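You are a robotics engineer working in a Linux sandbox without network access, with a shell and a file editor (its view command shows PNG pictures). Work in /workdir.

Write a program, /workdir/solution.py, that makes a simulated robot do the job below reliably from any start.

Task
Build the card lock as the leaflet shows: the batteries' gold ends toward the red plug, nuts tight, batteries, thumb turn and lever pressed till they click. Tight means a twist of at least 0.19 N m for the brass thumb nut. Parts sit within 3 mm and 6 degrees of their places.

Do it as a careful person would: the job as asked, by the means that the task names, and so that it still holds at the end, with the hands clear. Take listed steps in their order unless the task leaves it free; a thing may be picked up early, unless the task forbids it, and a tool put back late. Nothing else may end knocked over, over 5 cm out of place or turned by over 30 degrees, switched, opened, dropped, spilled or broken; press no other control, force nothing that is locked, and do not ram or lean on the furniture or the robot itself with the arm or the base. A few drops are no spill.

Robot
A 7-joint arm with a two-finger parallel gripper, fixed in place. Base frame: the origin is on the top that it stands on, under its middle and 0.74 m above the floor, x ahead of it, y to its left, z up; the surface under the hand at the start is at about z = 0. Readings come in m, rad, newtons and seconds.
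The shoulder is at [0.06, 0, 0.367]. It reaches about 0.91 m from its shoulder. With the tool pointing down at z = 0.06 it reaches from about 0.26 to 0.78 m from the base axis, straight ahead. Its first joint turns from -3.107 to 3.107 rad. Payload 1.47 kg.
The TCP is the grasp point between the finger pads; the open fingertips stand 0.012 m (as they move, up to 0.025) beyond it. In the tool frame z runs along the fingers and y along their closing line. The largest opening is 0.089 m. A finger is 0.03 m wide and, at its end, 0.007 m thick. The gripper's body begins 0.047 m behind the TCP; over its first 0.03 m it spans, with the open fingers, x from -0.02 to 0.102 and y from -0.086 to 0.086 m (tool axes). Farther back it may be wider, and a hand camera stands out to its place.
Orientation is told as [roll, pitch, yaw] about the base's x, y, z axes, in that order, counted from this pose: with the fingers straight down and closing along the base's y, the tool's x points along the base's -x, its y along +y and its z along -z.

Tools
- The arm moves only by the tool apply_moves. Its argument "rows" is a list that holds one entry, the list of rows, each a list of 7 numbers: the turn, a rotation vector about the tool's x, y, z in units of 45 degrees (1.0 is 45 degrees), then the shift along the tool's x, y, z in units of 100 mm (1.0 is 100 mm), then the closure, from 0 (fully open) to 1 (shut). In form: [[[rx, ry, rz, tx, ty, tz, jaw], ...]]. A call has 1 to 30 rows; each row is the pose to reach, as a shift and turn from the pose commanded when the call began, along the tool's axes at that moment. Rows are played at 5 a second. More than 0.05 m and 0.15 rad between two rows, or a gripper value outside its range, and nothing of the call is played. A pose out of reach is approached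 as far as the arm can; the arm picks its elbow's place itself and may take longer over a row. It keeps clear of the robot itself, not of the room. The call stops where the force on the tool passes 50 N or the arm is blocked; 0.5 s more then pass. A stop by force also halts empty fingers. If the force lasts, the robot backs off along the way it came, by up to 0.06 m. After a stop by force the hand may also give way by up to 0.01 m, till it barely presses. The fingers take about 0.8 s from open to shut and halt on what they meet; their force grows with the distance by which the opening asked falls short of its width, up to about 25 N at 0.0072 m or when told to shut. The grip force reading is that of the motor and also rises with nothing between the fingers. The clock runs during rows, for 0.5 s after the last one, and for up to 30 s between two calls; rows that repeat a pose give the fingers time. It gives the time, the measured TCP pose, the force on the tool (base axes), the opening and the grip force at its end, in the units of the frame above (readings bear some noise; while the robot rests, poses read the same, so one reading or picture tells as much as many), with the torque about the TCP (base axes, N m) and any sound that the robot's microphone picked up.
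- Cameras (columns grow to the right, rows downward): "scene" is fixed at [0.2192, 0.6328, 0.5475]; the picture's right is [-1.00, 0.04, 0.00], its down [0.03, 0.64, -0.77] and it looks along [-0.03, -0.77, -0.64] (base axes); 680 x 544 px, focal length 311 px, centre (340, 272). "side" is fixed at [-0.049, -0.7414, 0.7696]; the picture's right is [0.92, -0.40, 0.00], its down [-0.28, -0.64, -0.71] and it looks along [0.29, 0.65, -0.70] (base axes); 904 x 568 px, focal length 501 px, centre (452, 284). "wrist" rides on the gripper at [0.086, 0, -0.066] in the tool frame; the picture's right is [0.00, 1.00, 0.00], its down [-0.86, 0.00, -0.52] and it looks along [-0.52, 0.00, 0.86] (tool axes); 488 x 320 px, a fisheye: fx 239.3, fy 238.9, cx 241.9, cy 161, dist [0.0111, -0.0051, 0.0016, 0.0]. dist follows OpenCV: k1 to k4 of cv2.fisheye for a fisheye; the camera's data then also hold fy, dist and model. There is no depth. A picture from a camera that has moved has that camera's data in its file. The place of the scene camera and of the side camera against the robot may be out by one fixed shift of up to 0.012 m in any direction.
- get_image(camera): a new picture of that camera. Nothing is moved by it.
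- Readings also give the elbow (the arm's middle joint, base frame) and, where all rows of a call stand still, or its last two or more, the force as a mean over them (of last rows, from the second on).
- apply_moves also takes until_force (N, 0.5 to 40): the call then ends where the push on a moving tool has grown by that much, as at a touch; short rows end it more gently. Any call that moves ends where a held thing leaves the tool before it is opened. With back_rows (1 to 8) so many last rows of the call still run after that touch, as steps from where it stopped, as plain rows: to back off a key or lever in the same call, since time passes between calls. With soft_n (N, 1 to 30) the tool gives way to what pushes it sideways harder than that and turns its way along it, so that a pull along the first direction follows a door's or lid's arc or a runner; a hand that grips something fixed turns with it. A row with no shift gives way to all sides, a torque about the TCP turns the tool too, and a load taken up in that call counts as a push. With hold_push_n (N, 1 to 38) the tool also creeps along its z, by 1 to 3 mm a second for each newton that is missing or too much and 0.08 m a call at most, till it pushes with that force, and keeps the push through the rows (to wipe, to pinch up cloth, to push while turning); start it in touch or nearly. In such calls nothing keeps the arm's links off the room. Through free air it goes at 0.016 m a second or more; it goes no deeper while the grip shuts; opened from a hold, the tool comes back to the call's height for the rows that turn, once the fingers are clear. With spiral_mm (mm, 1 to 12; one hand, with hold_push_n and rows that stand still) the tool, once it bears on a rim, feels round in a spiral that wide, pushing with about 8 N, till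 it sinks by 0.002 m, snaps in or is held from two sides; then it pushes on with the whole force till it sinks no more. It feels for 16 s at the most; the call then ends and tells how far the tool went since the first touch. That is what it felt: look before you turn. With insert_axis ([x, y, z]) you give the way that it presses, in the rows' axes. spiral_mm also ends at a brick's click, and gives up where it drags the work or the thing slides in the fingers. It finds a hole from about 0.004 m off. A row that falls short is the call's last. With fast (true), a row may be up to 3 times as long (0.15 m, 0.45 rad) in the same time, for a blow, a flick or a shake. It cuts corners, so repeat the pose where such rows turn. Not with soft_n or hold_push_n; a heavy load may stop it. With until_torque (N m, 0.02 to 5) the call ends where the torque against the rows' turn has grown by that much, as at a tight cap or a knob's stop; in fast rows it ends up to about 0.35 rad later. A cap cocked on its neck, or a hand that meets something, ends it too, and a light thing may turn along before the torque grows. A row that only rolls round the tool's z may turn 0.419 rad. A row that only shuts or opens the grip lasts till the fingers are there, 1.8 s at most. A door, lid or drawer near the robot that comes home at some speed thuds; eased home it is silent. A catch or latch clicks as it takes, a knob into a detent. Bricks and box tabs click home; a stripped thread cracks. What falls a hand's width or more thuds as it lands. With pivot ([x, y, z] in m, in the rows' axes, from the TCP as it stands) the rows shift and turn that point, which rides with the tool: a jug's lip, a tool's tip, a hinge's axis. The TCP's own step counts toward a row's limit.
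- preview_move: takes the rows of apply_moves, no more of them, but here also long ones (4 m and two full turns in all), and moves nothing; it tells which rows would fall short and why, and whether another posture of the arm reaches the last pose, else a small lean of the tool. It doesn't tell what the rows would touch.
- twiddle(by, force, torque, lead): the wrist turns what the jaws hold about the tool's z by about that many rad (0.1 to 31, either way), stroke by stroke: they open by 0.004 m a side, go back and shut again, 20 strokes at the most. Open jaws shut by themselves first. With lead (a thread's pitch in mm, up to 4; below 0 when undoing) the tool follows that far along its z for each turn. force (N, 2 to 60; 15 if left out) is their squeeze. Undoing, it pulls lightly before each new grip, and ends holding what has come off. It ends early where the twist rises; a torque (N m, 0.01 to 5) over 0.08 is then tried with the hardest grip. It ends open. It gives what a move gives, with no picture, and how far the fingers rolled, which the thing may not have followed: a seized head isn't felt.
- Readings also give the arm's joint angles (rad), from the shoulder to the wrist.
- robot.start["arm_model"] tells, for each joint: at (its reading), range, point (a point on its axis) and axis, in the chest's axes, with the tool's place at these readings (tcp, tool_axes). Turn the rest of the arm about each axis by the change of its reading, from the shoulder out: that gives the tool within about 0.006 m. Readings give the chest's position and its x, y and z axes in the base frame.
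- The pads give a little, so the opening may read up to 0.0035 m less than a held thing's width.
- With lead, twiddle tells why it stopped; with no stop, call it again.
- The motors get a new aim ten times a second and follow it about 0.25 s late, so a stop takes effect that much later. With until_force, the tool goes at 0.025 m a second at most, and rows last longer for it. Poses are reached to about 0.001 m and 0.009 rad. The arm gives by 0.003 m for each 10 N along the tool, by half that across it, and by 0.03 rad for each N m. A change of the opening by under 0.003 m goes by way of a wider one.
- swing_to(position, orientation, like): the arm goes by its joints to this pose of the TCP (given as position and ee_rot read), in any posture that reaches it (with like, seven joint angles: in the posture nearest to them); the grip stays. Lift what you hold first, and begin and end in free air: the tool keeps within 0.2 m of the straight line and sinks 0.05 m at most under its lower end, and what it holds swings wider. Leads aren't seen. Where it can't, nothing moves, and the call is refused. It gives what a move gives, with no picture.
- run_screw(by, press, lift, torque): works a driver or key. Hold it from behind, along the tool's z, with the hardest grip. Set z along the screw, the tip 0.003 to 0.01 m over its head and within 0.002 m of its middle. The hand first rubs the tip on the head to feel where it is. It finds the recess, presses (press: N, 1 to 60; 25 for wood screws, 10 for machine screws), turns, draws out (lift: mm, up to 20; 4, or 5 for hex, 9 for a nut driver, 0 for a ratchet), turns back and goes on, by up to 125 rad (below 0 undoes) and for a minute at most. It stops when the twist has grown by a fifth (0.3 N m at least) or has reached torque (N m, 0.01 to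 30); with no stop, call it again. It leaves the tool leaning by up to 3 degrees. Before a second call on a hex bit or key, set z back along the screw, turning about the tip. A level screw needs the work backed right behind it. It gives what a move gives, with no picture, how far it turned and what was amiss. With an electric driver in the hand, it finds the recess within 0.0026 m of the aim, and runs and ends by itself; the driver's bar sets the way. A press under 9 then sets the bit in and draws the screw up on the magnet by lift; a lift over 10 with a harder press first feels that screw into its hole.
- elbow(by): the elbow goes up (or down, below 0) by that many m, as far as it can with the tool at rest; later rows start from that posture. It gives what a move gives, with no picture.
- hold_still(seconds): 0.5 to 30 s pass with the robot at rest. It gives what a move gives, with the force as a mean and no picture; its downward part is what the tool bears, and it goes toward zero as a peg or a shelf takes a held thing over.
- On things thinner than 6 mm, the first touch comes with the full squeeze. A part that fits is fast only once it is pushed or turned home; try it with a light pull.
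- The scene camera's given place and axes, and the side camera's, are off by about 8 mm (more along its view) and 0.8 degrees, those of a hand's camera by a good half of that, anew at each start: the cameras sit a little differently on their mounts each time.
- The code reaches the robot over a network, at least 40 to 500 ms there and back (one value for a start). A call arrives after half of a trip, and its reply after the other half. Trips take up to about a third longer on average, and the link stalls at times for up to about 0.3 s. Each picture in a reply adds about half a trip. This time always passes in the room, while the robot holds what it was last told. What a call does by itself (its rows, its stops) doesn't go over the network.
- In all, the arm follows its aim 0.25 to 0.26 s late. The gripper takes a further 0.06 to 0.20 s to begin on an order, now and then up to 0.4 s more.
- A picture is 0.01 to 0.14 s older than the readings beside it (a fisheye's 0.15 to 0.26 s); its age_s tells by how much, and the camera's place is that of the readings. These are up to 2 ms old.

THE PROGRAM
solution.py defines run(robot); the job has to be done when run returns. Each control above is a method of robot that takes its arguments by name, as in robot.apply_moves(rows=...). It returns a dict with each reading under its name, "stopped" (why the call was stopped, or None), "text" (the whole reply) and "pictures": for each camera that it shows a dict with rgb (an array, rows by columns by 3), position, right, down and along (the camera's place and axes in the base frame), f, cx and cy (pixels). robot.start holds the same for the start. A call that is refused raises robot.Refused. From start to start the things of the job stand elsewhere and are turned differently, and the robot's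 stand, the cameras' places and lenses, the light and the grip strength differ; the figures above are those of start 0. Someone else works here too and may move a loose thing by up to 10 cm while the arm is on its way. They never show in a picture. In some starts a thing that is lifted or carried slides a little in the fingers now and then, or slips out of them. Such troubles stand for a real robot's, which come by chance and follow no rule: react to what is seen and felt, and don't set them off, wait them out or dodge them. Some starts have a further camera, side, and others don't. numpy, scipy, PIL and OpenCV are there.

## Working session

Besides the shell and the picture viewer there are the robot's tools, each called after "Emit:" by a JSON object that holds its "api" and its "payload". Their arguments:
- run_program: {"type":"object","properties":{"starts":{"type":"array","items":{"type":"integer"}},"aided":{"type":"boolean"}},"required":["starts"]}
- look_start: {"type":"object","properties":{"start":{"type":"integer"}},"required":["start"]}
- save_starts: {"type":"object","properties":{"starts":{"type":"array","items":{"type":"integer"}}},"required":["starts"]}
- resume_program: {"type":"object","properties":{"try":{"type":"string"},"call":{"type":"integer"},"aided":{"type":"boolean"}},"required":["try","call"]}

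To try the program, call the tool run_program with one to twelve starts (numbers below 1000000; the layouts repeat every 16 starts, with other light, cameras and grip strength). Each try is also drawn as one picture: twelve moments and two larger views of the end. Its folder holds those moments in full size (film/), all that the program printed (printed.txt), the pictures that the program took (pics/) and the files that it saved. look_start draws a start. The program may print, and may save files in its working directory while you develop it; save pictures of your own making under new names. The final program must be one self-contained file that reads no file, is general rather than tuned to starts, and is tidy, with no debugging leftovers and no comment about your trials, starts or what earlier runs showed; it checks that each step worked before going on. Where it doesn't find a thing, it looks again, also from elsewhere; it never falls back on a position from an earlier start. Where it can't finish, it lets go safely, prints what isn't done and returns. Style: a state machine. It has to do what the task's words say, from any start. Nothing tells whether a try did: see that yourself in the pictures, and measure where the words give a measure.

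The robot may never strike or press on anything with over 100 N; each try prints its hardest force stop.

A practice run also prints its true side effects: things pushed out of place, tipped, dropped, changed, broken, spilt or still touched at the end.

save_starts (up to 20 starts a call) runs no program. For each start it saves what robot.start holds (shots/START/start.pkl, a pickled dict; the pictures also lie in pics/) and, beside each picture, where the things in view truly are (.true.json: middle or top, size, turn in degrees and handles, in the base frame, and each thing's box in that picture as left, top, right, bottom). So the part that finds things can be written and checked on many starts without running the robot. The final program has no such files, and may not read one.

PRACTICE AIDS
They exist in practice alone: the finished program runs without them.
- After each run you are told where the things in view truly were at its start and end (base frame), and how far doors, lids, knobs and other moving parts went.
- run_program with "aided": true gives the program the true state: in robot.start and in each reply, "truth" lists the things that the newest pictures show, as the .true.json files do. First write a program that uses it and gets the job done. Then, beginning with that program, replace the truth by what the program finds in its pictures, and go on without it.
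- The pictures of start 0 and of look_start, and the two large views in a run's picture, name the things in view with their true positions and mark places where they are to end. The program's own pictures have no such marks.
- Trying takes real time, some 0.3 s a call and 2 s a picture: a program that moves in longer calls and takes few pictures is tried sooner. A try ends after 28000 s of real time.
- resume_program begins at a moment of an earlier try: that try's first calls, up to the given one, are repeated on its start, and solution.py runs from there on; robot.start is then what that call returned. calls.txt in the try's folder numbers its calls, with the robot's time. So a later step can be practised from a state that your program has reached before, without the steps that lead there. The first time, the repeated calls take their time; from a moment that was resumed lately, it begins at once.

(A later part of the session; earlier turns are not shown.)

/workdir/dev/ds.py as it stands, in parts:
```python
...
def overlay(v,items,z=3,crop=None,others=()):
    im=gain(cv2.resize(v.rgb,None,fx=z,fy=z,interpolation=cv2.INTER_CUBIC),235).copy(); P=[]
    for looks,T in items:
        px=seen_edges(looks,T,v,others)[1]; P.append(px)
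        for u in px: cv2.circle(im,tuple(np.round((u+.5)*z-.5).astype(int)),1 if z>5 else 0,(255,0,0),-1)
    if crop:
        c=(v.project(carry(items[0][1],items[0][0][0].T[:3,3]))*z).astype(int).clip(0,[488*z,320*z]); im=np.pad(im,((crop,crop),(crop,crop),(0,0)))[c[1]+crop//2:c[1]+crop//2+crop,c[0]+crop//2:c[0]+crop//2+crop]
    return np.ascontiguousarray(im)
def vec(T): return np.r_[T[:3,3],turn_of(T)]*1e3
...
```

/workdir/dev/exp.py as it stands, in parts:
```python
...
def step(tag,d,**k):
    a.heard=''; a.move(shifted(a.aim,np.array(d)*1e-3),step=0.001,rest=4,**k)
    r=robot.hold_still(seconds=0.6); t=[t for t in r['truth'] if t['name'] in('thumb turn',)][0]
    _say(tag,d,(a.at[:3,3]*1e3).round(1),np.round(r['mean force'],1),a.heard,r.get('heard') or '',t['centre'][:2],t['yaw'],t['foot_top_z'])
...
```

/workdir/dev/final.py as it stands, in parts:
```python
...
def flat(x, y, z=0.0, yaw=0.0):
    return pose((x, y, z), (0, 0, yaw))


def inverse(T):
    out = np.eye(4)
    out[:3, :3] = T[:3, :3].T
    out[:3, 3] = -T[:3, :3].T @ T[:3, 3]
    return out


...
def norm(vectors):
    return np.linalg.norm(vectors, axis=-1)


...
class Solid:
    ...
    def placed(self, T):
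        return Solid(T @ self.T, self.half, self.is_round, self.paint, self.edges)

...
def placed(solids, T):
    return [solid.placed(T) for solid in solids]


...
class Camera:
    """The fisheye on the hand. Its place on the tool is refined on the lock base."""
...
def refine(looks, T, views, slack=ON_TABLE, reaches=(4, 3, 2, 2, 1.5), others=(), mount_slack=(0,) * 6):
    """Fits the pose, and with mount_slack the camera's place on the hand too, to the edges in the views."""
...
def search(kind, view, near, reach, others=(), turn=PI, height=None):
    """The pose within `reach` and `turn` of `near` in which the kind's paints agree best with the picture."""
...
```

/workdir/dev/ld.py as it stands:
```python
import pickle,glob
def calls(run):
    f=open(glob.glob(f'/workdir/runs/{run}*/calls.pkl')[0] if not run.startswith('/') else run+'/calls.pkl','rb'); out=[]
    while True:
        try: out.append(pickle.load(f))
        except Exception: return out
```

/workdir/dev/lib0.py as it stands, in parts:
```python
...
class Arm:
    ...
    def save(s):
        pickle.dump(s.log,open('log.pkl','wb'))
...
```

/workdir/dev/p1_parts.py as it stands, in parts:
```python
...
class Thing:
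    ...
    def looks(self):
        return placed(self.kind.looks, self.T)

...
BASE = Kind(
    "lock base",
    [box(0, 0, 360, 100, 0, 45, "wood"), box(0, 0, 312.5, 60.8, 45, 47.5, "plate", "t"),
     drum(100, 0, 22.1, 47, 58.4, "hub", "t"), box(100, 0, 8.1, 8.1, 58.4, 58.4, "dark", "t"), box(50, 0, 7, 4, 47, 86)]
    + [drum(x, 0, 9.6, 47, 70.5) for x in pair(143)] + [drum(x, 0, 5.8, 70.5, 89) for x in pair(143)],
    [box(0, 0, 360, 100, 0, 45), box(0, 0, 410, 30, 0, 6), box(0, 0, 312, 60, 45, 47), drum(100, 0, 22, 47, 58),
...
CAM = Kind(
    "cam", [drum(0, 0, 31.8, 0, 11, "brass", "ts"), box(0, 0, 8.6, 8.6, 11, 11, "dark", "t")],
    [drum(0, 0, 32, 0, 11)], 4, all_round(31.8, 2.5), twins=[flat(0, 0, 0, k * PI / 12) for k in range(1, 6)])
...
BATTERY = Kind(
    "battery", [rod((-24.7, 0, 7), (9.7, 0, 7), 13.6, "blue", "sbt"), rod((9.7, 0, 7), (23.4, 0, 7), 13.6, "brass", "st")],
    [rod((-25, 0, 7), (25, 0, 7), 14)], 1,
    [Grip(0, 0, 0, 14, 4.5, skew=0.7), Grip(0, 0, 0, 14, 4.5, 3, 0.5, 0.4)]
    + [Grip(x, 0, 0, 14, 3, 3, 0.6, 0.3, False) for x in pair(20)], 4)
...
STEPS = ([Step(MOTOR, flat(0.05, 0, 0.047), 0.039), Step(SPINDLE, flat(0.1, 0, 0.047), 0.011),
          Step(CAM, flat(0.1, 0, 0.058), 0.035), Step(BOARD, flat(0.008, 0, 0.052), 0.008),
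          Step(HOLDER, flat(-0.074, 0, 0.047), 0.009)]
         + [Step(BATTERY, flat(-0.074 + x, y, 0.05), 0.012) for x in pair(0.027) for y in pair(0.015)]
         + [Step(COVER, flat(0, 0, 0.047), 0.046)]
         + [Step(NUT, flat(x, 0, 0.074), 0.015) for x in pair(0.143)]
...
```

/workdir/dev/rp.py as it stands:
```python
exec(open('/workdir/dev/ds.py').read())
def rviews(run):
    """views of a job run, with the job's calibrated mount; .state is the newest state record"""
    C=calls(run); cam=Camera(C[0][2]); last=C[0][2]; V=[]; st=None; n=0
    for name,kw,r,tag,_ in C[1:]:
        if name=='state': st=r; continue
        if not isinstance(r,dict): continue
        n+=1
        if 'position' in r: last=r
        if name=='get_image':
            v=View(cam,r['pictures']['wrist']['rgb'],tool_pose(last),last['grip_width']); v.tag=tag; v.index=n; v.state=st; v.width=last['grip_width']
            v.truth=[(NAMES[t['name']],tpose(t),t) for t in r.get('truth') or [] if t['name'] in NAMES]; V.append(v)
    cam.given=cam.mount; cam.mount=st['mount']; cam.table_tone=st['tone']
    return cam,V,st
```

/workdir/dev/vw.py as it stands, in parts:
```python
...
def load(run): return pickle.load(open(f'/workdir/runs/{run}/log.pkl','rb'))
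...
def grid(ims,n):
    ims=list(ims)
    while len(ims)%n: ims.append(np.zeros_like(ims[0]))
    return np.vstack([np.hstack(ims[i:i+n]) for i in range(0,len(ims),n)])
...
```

```bash
cd /workdir/dev && python3 -c "
from ld import *
C=calls('014_start48'); m=C[0][2]['arm_model']
print([j['range'] for j in (m['joints'] if 'joints' in m else m.values()) if isinstance(j,dict) and 'range' in j])
import numpy as np,glob
Q=np.array([c[2]['joint angles'] for r in ('014_start55','015_start55','014_start48','014_start53','014_start50') for c in calls(r) if isinstance(c[2],dict) and 'joint angles' in c[2]]); print(Q.min(0),Q.max(0))
for r in ('014_start55','014_start53'):
  for c in calls(r):
    if c[0]=='apply_moves' and c[3][0]=='insert' and c[2]['stopped']: print(c[3][1][:7],c[2]['position'],c[2]['joint angles'])
"
```

```text
[]
[-2.433 -1.154 -2.253  0.609 -1.138 -0.183 -2.812] [2.349 1.143 1.419 3.115 1.192 1.913 2.677]
motor u [0.2746, -0.2501, 0.0757] [-1.101, 0.211, 0.194, 2.737, -0.197, 0.202, 0.864]
spindle [0.2753, -0.2992, 0.1062] [-0.976, 0.168, 0.026, 2.62, -0.009, 0.353, -2.512]
spindle [0.2747, -0.3021, 0.0947] [-1.033, 0.216, 0.07, 2.597, 0.068, 0.34, -2.599]
cam [0.2752, -0.299, 0.1204] [-0.831, 0.12, -0.112, 2.618, 0.038, 0.407, 1.391]
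cam [0.2757, -0.2993, 0.0807] [-0.834, 0.264, -0.094, 2.606, 0.089, 0.278, 1.349]
reader  [0.2753, -0.2073, 0.0857] [-1.33, 0.115, 0.494, 2.841, -0.278, 0.208, -0.56]
battery [0.2765, -0.1253, 0.0712] [-0.482, 0.079, -0.033, 2.998, 0.03, 0.068, 1.035]
battery [0.262, -0.0992, 0.0936] [-0.764, -0.136, 0.421, 3.093, 0.3, 0.182, -2.199]
battery [0.292, -0.0981, 0.0847] [-0.431, -0.003, 0.031, 3.004, 0.0, 0.141, 1.178]
battery [0.2612, -0.1507, 0.0846] [-0.621, -0.002, -0.021, 3.007, 0.003, 0.136, 0.932]
motor u [0.2766, -0.1494, 0.0795] [-0.623, 0.052, 0.012, 2.962, -0.04, 0.133, 1.007]
spindle [0.276, -0.2002, 0.0966] [-0.841, 0.035, 0.091, 2.869, -0.017, 0.237, 2.403]
cam [0.2757, -0.2006, 0.0846] [-0.689, 0.094, -0.051, 2.859, 0.068, 0.195, 2.332]
reader  [0.2756, -0.1075, 0.0859] [-0.449, -0.035, -0.016, 3.044, -0.01, 0.133, -0.45]
battery [0.2785, -0.0259, 0.0672] [0.614, 0.084, -0.506, 3.039, 0.689, 0.068, 0.99]
```

```bash
cd /workdir/dev && python3 -c "
from ld import *
C=calls('014_start48'); m=C[0][2]['arm_model']; print(str(m)[:1100])
"; ls
```

```text
{'at': [1.46451, -0.68783, -1.15803, 2.16386, -0.63897, 1.34827, -2.56947], 'range': [[-3.05433, 3.05433], [-2.02458, 2.05949], [-3.05433, 3.05433], [-0.05236, 3.15905], [-3.05433, 3.05433], [-1.65806, 3.10669], [-3.05433, 3.05433]], 'point': [[0.06, 0.0, 0.0], [0.06, 0.0, 0.0], [0.0403, -0.185, 0.2264], [0.0898, -0.1739, 0.2398], [0.4073, -0.0246, 0.2249], [0.4073, -0.0246, 0.2249], [0.4712, 0.0165, 0.1279]], 'axis': [[0.0, 0.0, 1.0], [-0.9944, 0.1061, 0.0], [-0.0674, -0.6313, 0.7726], [-0.3237, 0.7463, 0.5816], [0.8202, 0.5278, -0.2206], [-0.5411, 0.8409, 0.0], [0.0, 0.0, -1.0]], 'slides': [False, False, False, False, False, False, False], 'tcp': [0.4712, 0.0165, -0.0219], 'tool_axes': [[-1.0, 0.0003, 0.0], [0.0003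, 1.0, 0.0], [0.0, 0.0, -1.0]]}
base16.pkl
build.sh
cal.pkl
cal2.pkl
dbg.py
dims.py
ds.py
e1.py
e2.py
e3.py
e4.py
e5.py
e6.py
e7.py
e8.py
ev18.sh
exp.py
final.py
fit0.py
k0.py
k1.py
k2.py
k3.py
k4.py
k5.py
layouts.pkl
ld.py
lib0.py
logw.py
mkcal.py
p0_head.py
p1_parts.py
p1_shapes.py
p2_find.py
p2_fit.py
p2_scene.py
p2_view.py
p3_kin.py
p3_plan.py
p4_arm.py
p5_job.py
resume.txt
rp.py
sn.py
t1.py
t10.py
t11.py
t12.py
t13.py
t14.py
t15.py
t16.py
t17.py
t18.py
t19.py
t2.py
t20.py
t21.py
t22.py
t23.py
t3.py
t30.py
t31.py
t32.py
t33.py
t34.py
t35.py
t36.py
t37.py
t38.py
t39.py
t4.py
t5.py
t6.py
t7.py
t8.py
t9.py
tones.pkl
tw.py
vw.py
```

```bash
cd /workdir/dev && cat > t40.py <<'E'
exec(open('rp.py').read())
import time
def origin_views(run):
    C=calls(run); C[0]=('start',{},pickle.load(open(f'/workdir/runs/{run}/origin.pkl','rb')),'',0)
    return C
ims=[]
_calls=calls
for run in ('013_start53','013_start55','014_start48','014_start53','014_start55','015_start55','016_start55'):
    if run[2] in '56':
        C=origin_views(run); calls=lambda r:C
    cam,V,st=rviews(run); calls=_calls; B=st['base']; out=run[1:3]+run[-2:]
    for v in V:
        if v.tag[0]!='release': continue
        k=14-v.tag[2]; step=STEPS[k]; T=v.state['target']
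        others=BASE.looks[4:]; others=placed(others,B)+[s for x in STEPS[:k] for s in placed(x.kind.hull,B@x.seat) if step.kind in(BATTERY,) and x.kind is BATTERY]
        f=refine(step.kind.looks,T,[v],(0.002,0.002,0,0,0,0.05),(4,3,2,1.5),others)
        n=refine(step.kind.looks,T@flat(0.008,0.008),[v],(0.002,0.002,0,0,0,0.05),(4,3,2,1.5),others)
        s=search(step.kind,v,T,0.004,[],0.1)
        out+=f' | {step.kind.name[:5]} {f.match:.2f}/{n.match:.2f} {norm(vec(inverse(T)@f.T)[:2]):.1f} s{s.score:.2f}'
        if run[-2:]=='55' and run[2] in '456' and len(ims)<18: ims.append(overlay(v,[(step.kind.looks,f.T)],2,260,others))
    print(out)
save('a',grid(ims,6))
E
python3 t40.py
```

```text
1353 | motor 0.95/0.39 0.3 s0.90 | spind 0.68/0.43 4.5 s0.59 | cam 0.82/0.28 0.7 s0.72 | reade 0.81/0.43 0.7 s0.58
1355 | motor 0.88/0.37 0.6 s0.86 | spind 0.68/0.65 6.0 s0.55 | cam 0.71/0.31 0.4 s0.75 | reade 0.78/0.43 0.3 s0.77 | batte 0.60/0.40 0.5 s0.94
1448 | motor 0.92/0.38 1.1 s0.92 | spind 0.87/0.55 3.1 s0.45 | cam 0.80/0.35 1.4 s0.77 | reade 0.91/0.54 0.6 s0.74 | batte 0.68/0.47 0.7 s1.00
1453 | motor 0.87/0.38 0.9 s0.91 | spind 0.72/0.41 3.9 s0.61 | cam 0.79/0.36 0.2 s0.72 | reade 0.84/0.42 0.6 s0.58 | batte 0.62/0.39 0.7 s0.87
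1455 | motor 0.89/0.33 1.7 s0.92 | spind 0.79/0.32 1.7 s0.59 | cam 0.77/0.46 0.6 s0.68 | reade 0.89/0.42 1.3 s0.50 | batte 0.64/0.33 1.5 s0.89 | batte 0.35/0.59 2.0 s0.78 | batte 0.59/0.57 2.2 s0.81 | batte 0.46/0.63 2.0 s0.82 | batte 0.56/0.60 0.5 s0.80 | batte 0.52/0.48 0.4 s0.83 | batte 0.51/0.46 0.5 s0.81
1555 | cover 0.92/0.34 1.9 s1.12 | nut 0.56/0.51 1.5 s0.74
1655 | thumb 0.52/0.18 1.6 s0.87 | thumb 0.54/0.19 1.4 s0.85 | lever 0.73/0.41 0.7 s0.82 | lever 0.80/0.31 1.6 s0.82
```

View /workdir/v/a.png

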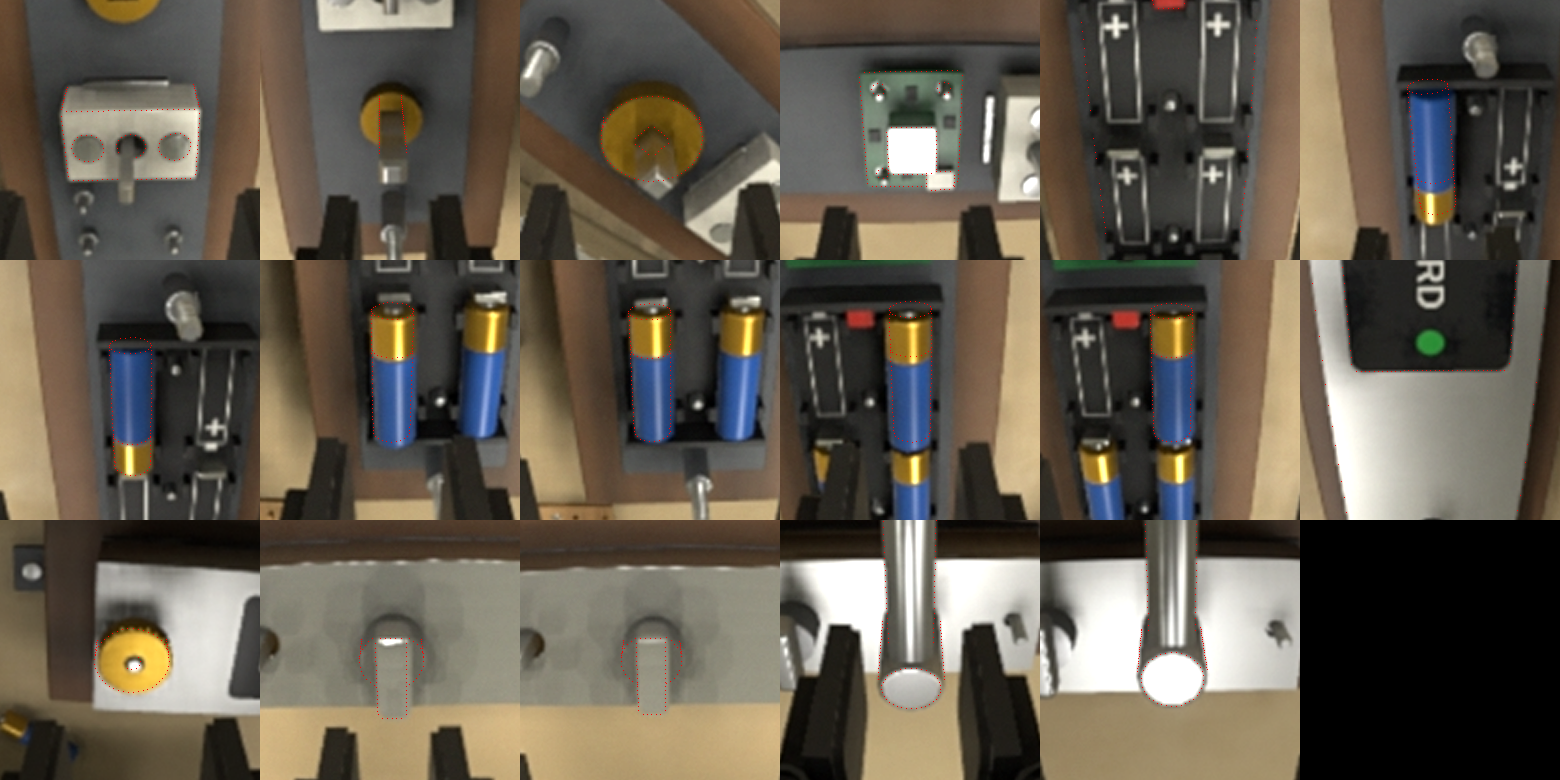

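```bash
cd /workdir/dev && python3 - <<'E'
s=open('rp.py').read()
s=s.replace("    C=calls(run); cam=Camera(C[0][2]); last=C[0][2]","    C=calls(run); o=f'/workdir/runs/{run}/origin.pkl'; cam=Camera(pickle.load(open(o,'rb')) if os.path.exists(o) else C[0][2]); last=C[0][2]")
open('rp.py','w').write(s)
E
cat > t41.py <<'E'
exec(open('rp.py').read())
ims=[]
for run in ('013_start53','013_start55','014_start48','014_start53','014_start55','015_start55','016_start55'):
    cam,V,st=rviews(run); B=st['base']
    for v in V:
        if v.tag[0]!='bring': continue
        k=14-v.tag[2]; kind=STEPS[k].kind; held=v.state['held']; looks=placed(kind.looks,held)
        P=v.tool@held; T=min([x[1] for x in v.truth if x[0] is kind],key=lambda T:norm(T[:3,3]-P[:3,3])); tr=inverse(v.tool)[:3,:3]@(T[:3,3]-P[:3,3])*1e3
        f=refine(looks,v.tool,[v],(0.002,0,0.002,0,0.04,0.1*(kind is CAM)),(6,4,3,2,1.5,1.5))
        g=refine(looks,v.tool,[v],(0.002,0.0005,0.0003,0,0.005,0.1*(kind is CAM)),(6,4,3,2,1.5,1.5))
        print(run[1:3]+run[-2:],f'{kind.name[:7]:7} truth {tr.round(1)} free {f.match:.2f} n{f.count} {vec(inverse(v.tool)@f.T)[[0,2,4,5]].round(1)} sd {(f.spread*1e3)[[0,2,4]].round(1)} x-only {g.match:.2f} {vec(inverse(v.tool)@g.T)[[0,1]].round(1)}')
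        if run[-2:]=='55' and run[2] in '456' and len(ims)<18: ims.append(overlay(v,[(looks,f.T)],3,330))
save('a',grid(ims,6))
E
python3 t41.py | sort -k2,2 -s
```

```text
1355 battery truth [0.6 0.1 0. ] free 0.56 n230 [ 0.9  0.1 15.6  0. ] sd [0.1 0.1 1.3] x-only 0.57 [0.8 0. ]
1448 battery truth [ 0.2 -0.1  0.1] free 0.62 n226 [0.5 0.1 3.3 0. ] sd [0.1 0.1 1.3] x-only 0.62 [ 0.5 -0. ]
1453 battery truth [1.  0.1 0.9] free 0.50 n243 [ 0.5 -0.6 20.6  0. ] sd [0.1 0.1 1.4] x-only 0.54 [0.1 0.2]
1455 battery truth [1.4 0.1 0.3] free 0.53 n243 [ 1.6 -2.2 37.1 -0. ] sd [0.1 0.1 1.3] x-only 0.55 [0.3 1. ]
1455 battery truth [ 0.9 -0.  -0.4] free 0.40 n82 [  0.7  -0.9 -31.2   0. ] sd [0.2 0.4 6.7] x-only 0.72 [-0.7  1.4]
1455 battery truth [ 0.6 -0.3  0.3] free 0.47 n77 [ 0.3 -1.3 -8.4  0. ] sd [0.3 0.4 7.6] x-only 0.70 [-0.4  0.6]
1455 battery truth [0.8 0.2 0. ] free 0.50 n78 [  1.2  -1.7 -28.3  -0. ] sd [0.3 0.4 7.3] x-only 0.72 [-0.4  0.5]
1353 cam     truth [ 0.2  0.2 -0.2] free 0.88 n80 [ 0.6 -0.4 -5.7 -5.5] sd [0.3 0.4 7.2] x-only 0.89 [ 0.4 -0.1]
1355 cam     truth [-0.4  0.   0.1] free 0.94 n74 [  1.   -0.8   9.3 -12.2] sd [0.5 0.6 9.2] x-only 0.93 [0.5 0.1]
1448 cam     truth [-0.6  0.2 -0.2] free 0.92 n86 [ 0.2 -0.8  7.8 33.1] sd [0.4 0.4 6.6] x-only 0.92 [-0.3  0.1]
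1453 cam     truth [0.1 0.2 1.2] free 0.90 n79 [  0.3   0.2  -6.1 -32. ] sd [0.3 0.4 7.2] x-only 0.92 [0.5 0.1]
1455 cam     truth [ 1.3 -0.1  0.7] free 0.59 n77 [ -3.2   4.6 -57.  -74.7] sd [0.3 0.5 9.3] x-only 0.94 [0.4 0.8]
1555 cover   truth [ 1.5 -0.   0.4] free 0.73 n127 [ -1.8   1.1 -25.7  -0. ] sd [0.1 0.1 1.7] x-only 0.73 [0.3 1.3]
1655 lever   truth [0.5 0.3 0.1] free 0.44 n38 [ -0.    5.8 -94.2   0. ] sd [ 2.   1.1 25.6] x-only 0.66 [0.  1.3]
1353 motor u truth [0.  0.7 0. ] free 0.84 n118 [-0.9  0.2  8.4 -0. ] sd [0.2 0.2 3.4] x-only 0.83 [-0.9  0. ]
1355 motor u truth [0.2 0.2 0.4] free 0.78 n119 [ -0.3   0.4 -12.5  -0. ] sd [0.3 0.3 4.3] x-only 0.78 [ 0.  -0.1]
1448 motor u truth [-0.2 -0.8 -0.2] free 0.84 n127 [ -0.1   0.5 -18.6   0. ] sd [0.2 0.2 3.5] x-only 0.84 [0.2 0. ]
1453 motor u truth [ 0.1 -0.3  3.3] free 0.89 n131 [-0.3  3.2 -2.1 -0. ] sd [0.2 0.2 3.5] x-only 0.83 [1.5 0. ]
1455 motor u truth [ 0.8 -0.   0.3] free 0.60 n119 [-0.5 -0.1 20.3  0. ] sd [0.5 0.5 6.2] x-only 0.77 [-0.7  0.8]
1555 nut     truth [0.8 0.2 0. ] free 0.67 n50 [ 0.1 -0.7  1.6  0. ] sd [ 0.6  0.7 12.2] x-only 0.72 [-0.5  0.5]
1353 reader  truth [-0.1  0.1 -0.1] free 0.85 n107 [-0.2  0.3 11.1 -0. ] sd [0.1 0.2 3.2] x-only 0.84 [-0.1  0. ]
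1355 reader  truth [-0.5 -0.1 -0.1] free 0.80 n102 [ 0.5 -0.1 -1.5  0. ] sd [0.1 0.2 3. ] x-only 0.81 [ 0.6 -0.1]
1448 reader  truth [-0.4  0.3  0.4] free 0.84 n100 [ 0.   0.  -1.6 -0. ] sd [0.1 0.2 3.7] x-only 0.85 [0. 0.]
1453 reader  truth [-0.1 -0.6  0.1] free 0.78 n100 [ 0.2 -0.5 19.8 -0. ] sd [0.1 0.2 2.9] x-only 0.87 [-0.1  0.3]
1455 reader  truth [ 0.9  0.1 -0.1] free 0.52 n105 [ 0.2 -1.2 41.4  0. ] sd [0.2 0.2 3.5] x-only 0.83 [-0.5  1. ]
1353 spindle truth [-0.2  0.7  1.3] free 0.96 n30 [-1.6  0.  -1.2 -0. ] sd [ 1.4  2.  32.5] x-only 0.94 [-1.4  0. ]
1355 spindle truth [ 0.5 -0.3  0.5] free 0.86 n15 [-0.3  0.  -9.2  0. ] sd [ 1.5  2.  32.9] x-only 0.87 [-0.4 -0. ]
1448 spindle truth [ 0.4 -0.1  0.5] free 0.92 n32 [ -0.7   0.  -22.6  -0. ] sd [ 1.5  2.  34.9] x-only 0.92 [-0.6  0. ]
1453 spindle truth [-0.  -0.4 -0.1] free 0.93 n25 [ -3.9   0.  -34.5   0. ] sd [ 1.4  2.  34.5] x-only 0.94 [-0.3  0.3]
1455 spindle truth [ 1.1 -0.1  0.1] free 0.10 n27 [ -0.6  -0.  -12.2  -0. ] sd [ 1.8  2.  37.5] x-only 0.79 [-1.3  0.8]
1655 thumb t truth [ 0.8  0.2 -0.1] free 0.82 n10 [ 0.2  0.1 -1.8 -0. ] sd [ 1.2  1.4 17.9] x-only 0.82 [ 0.2 -0. ]
```

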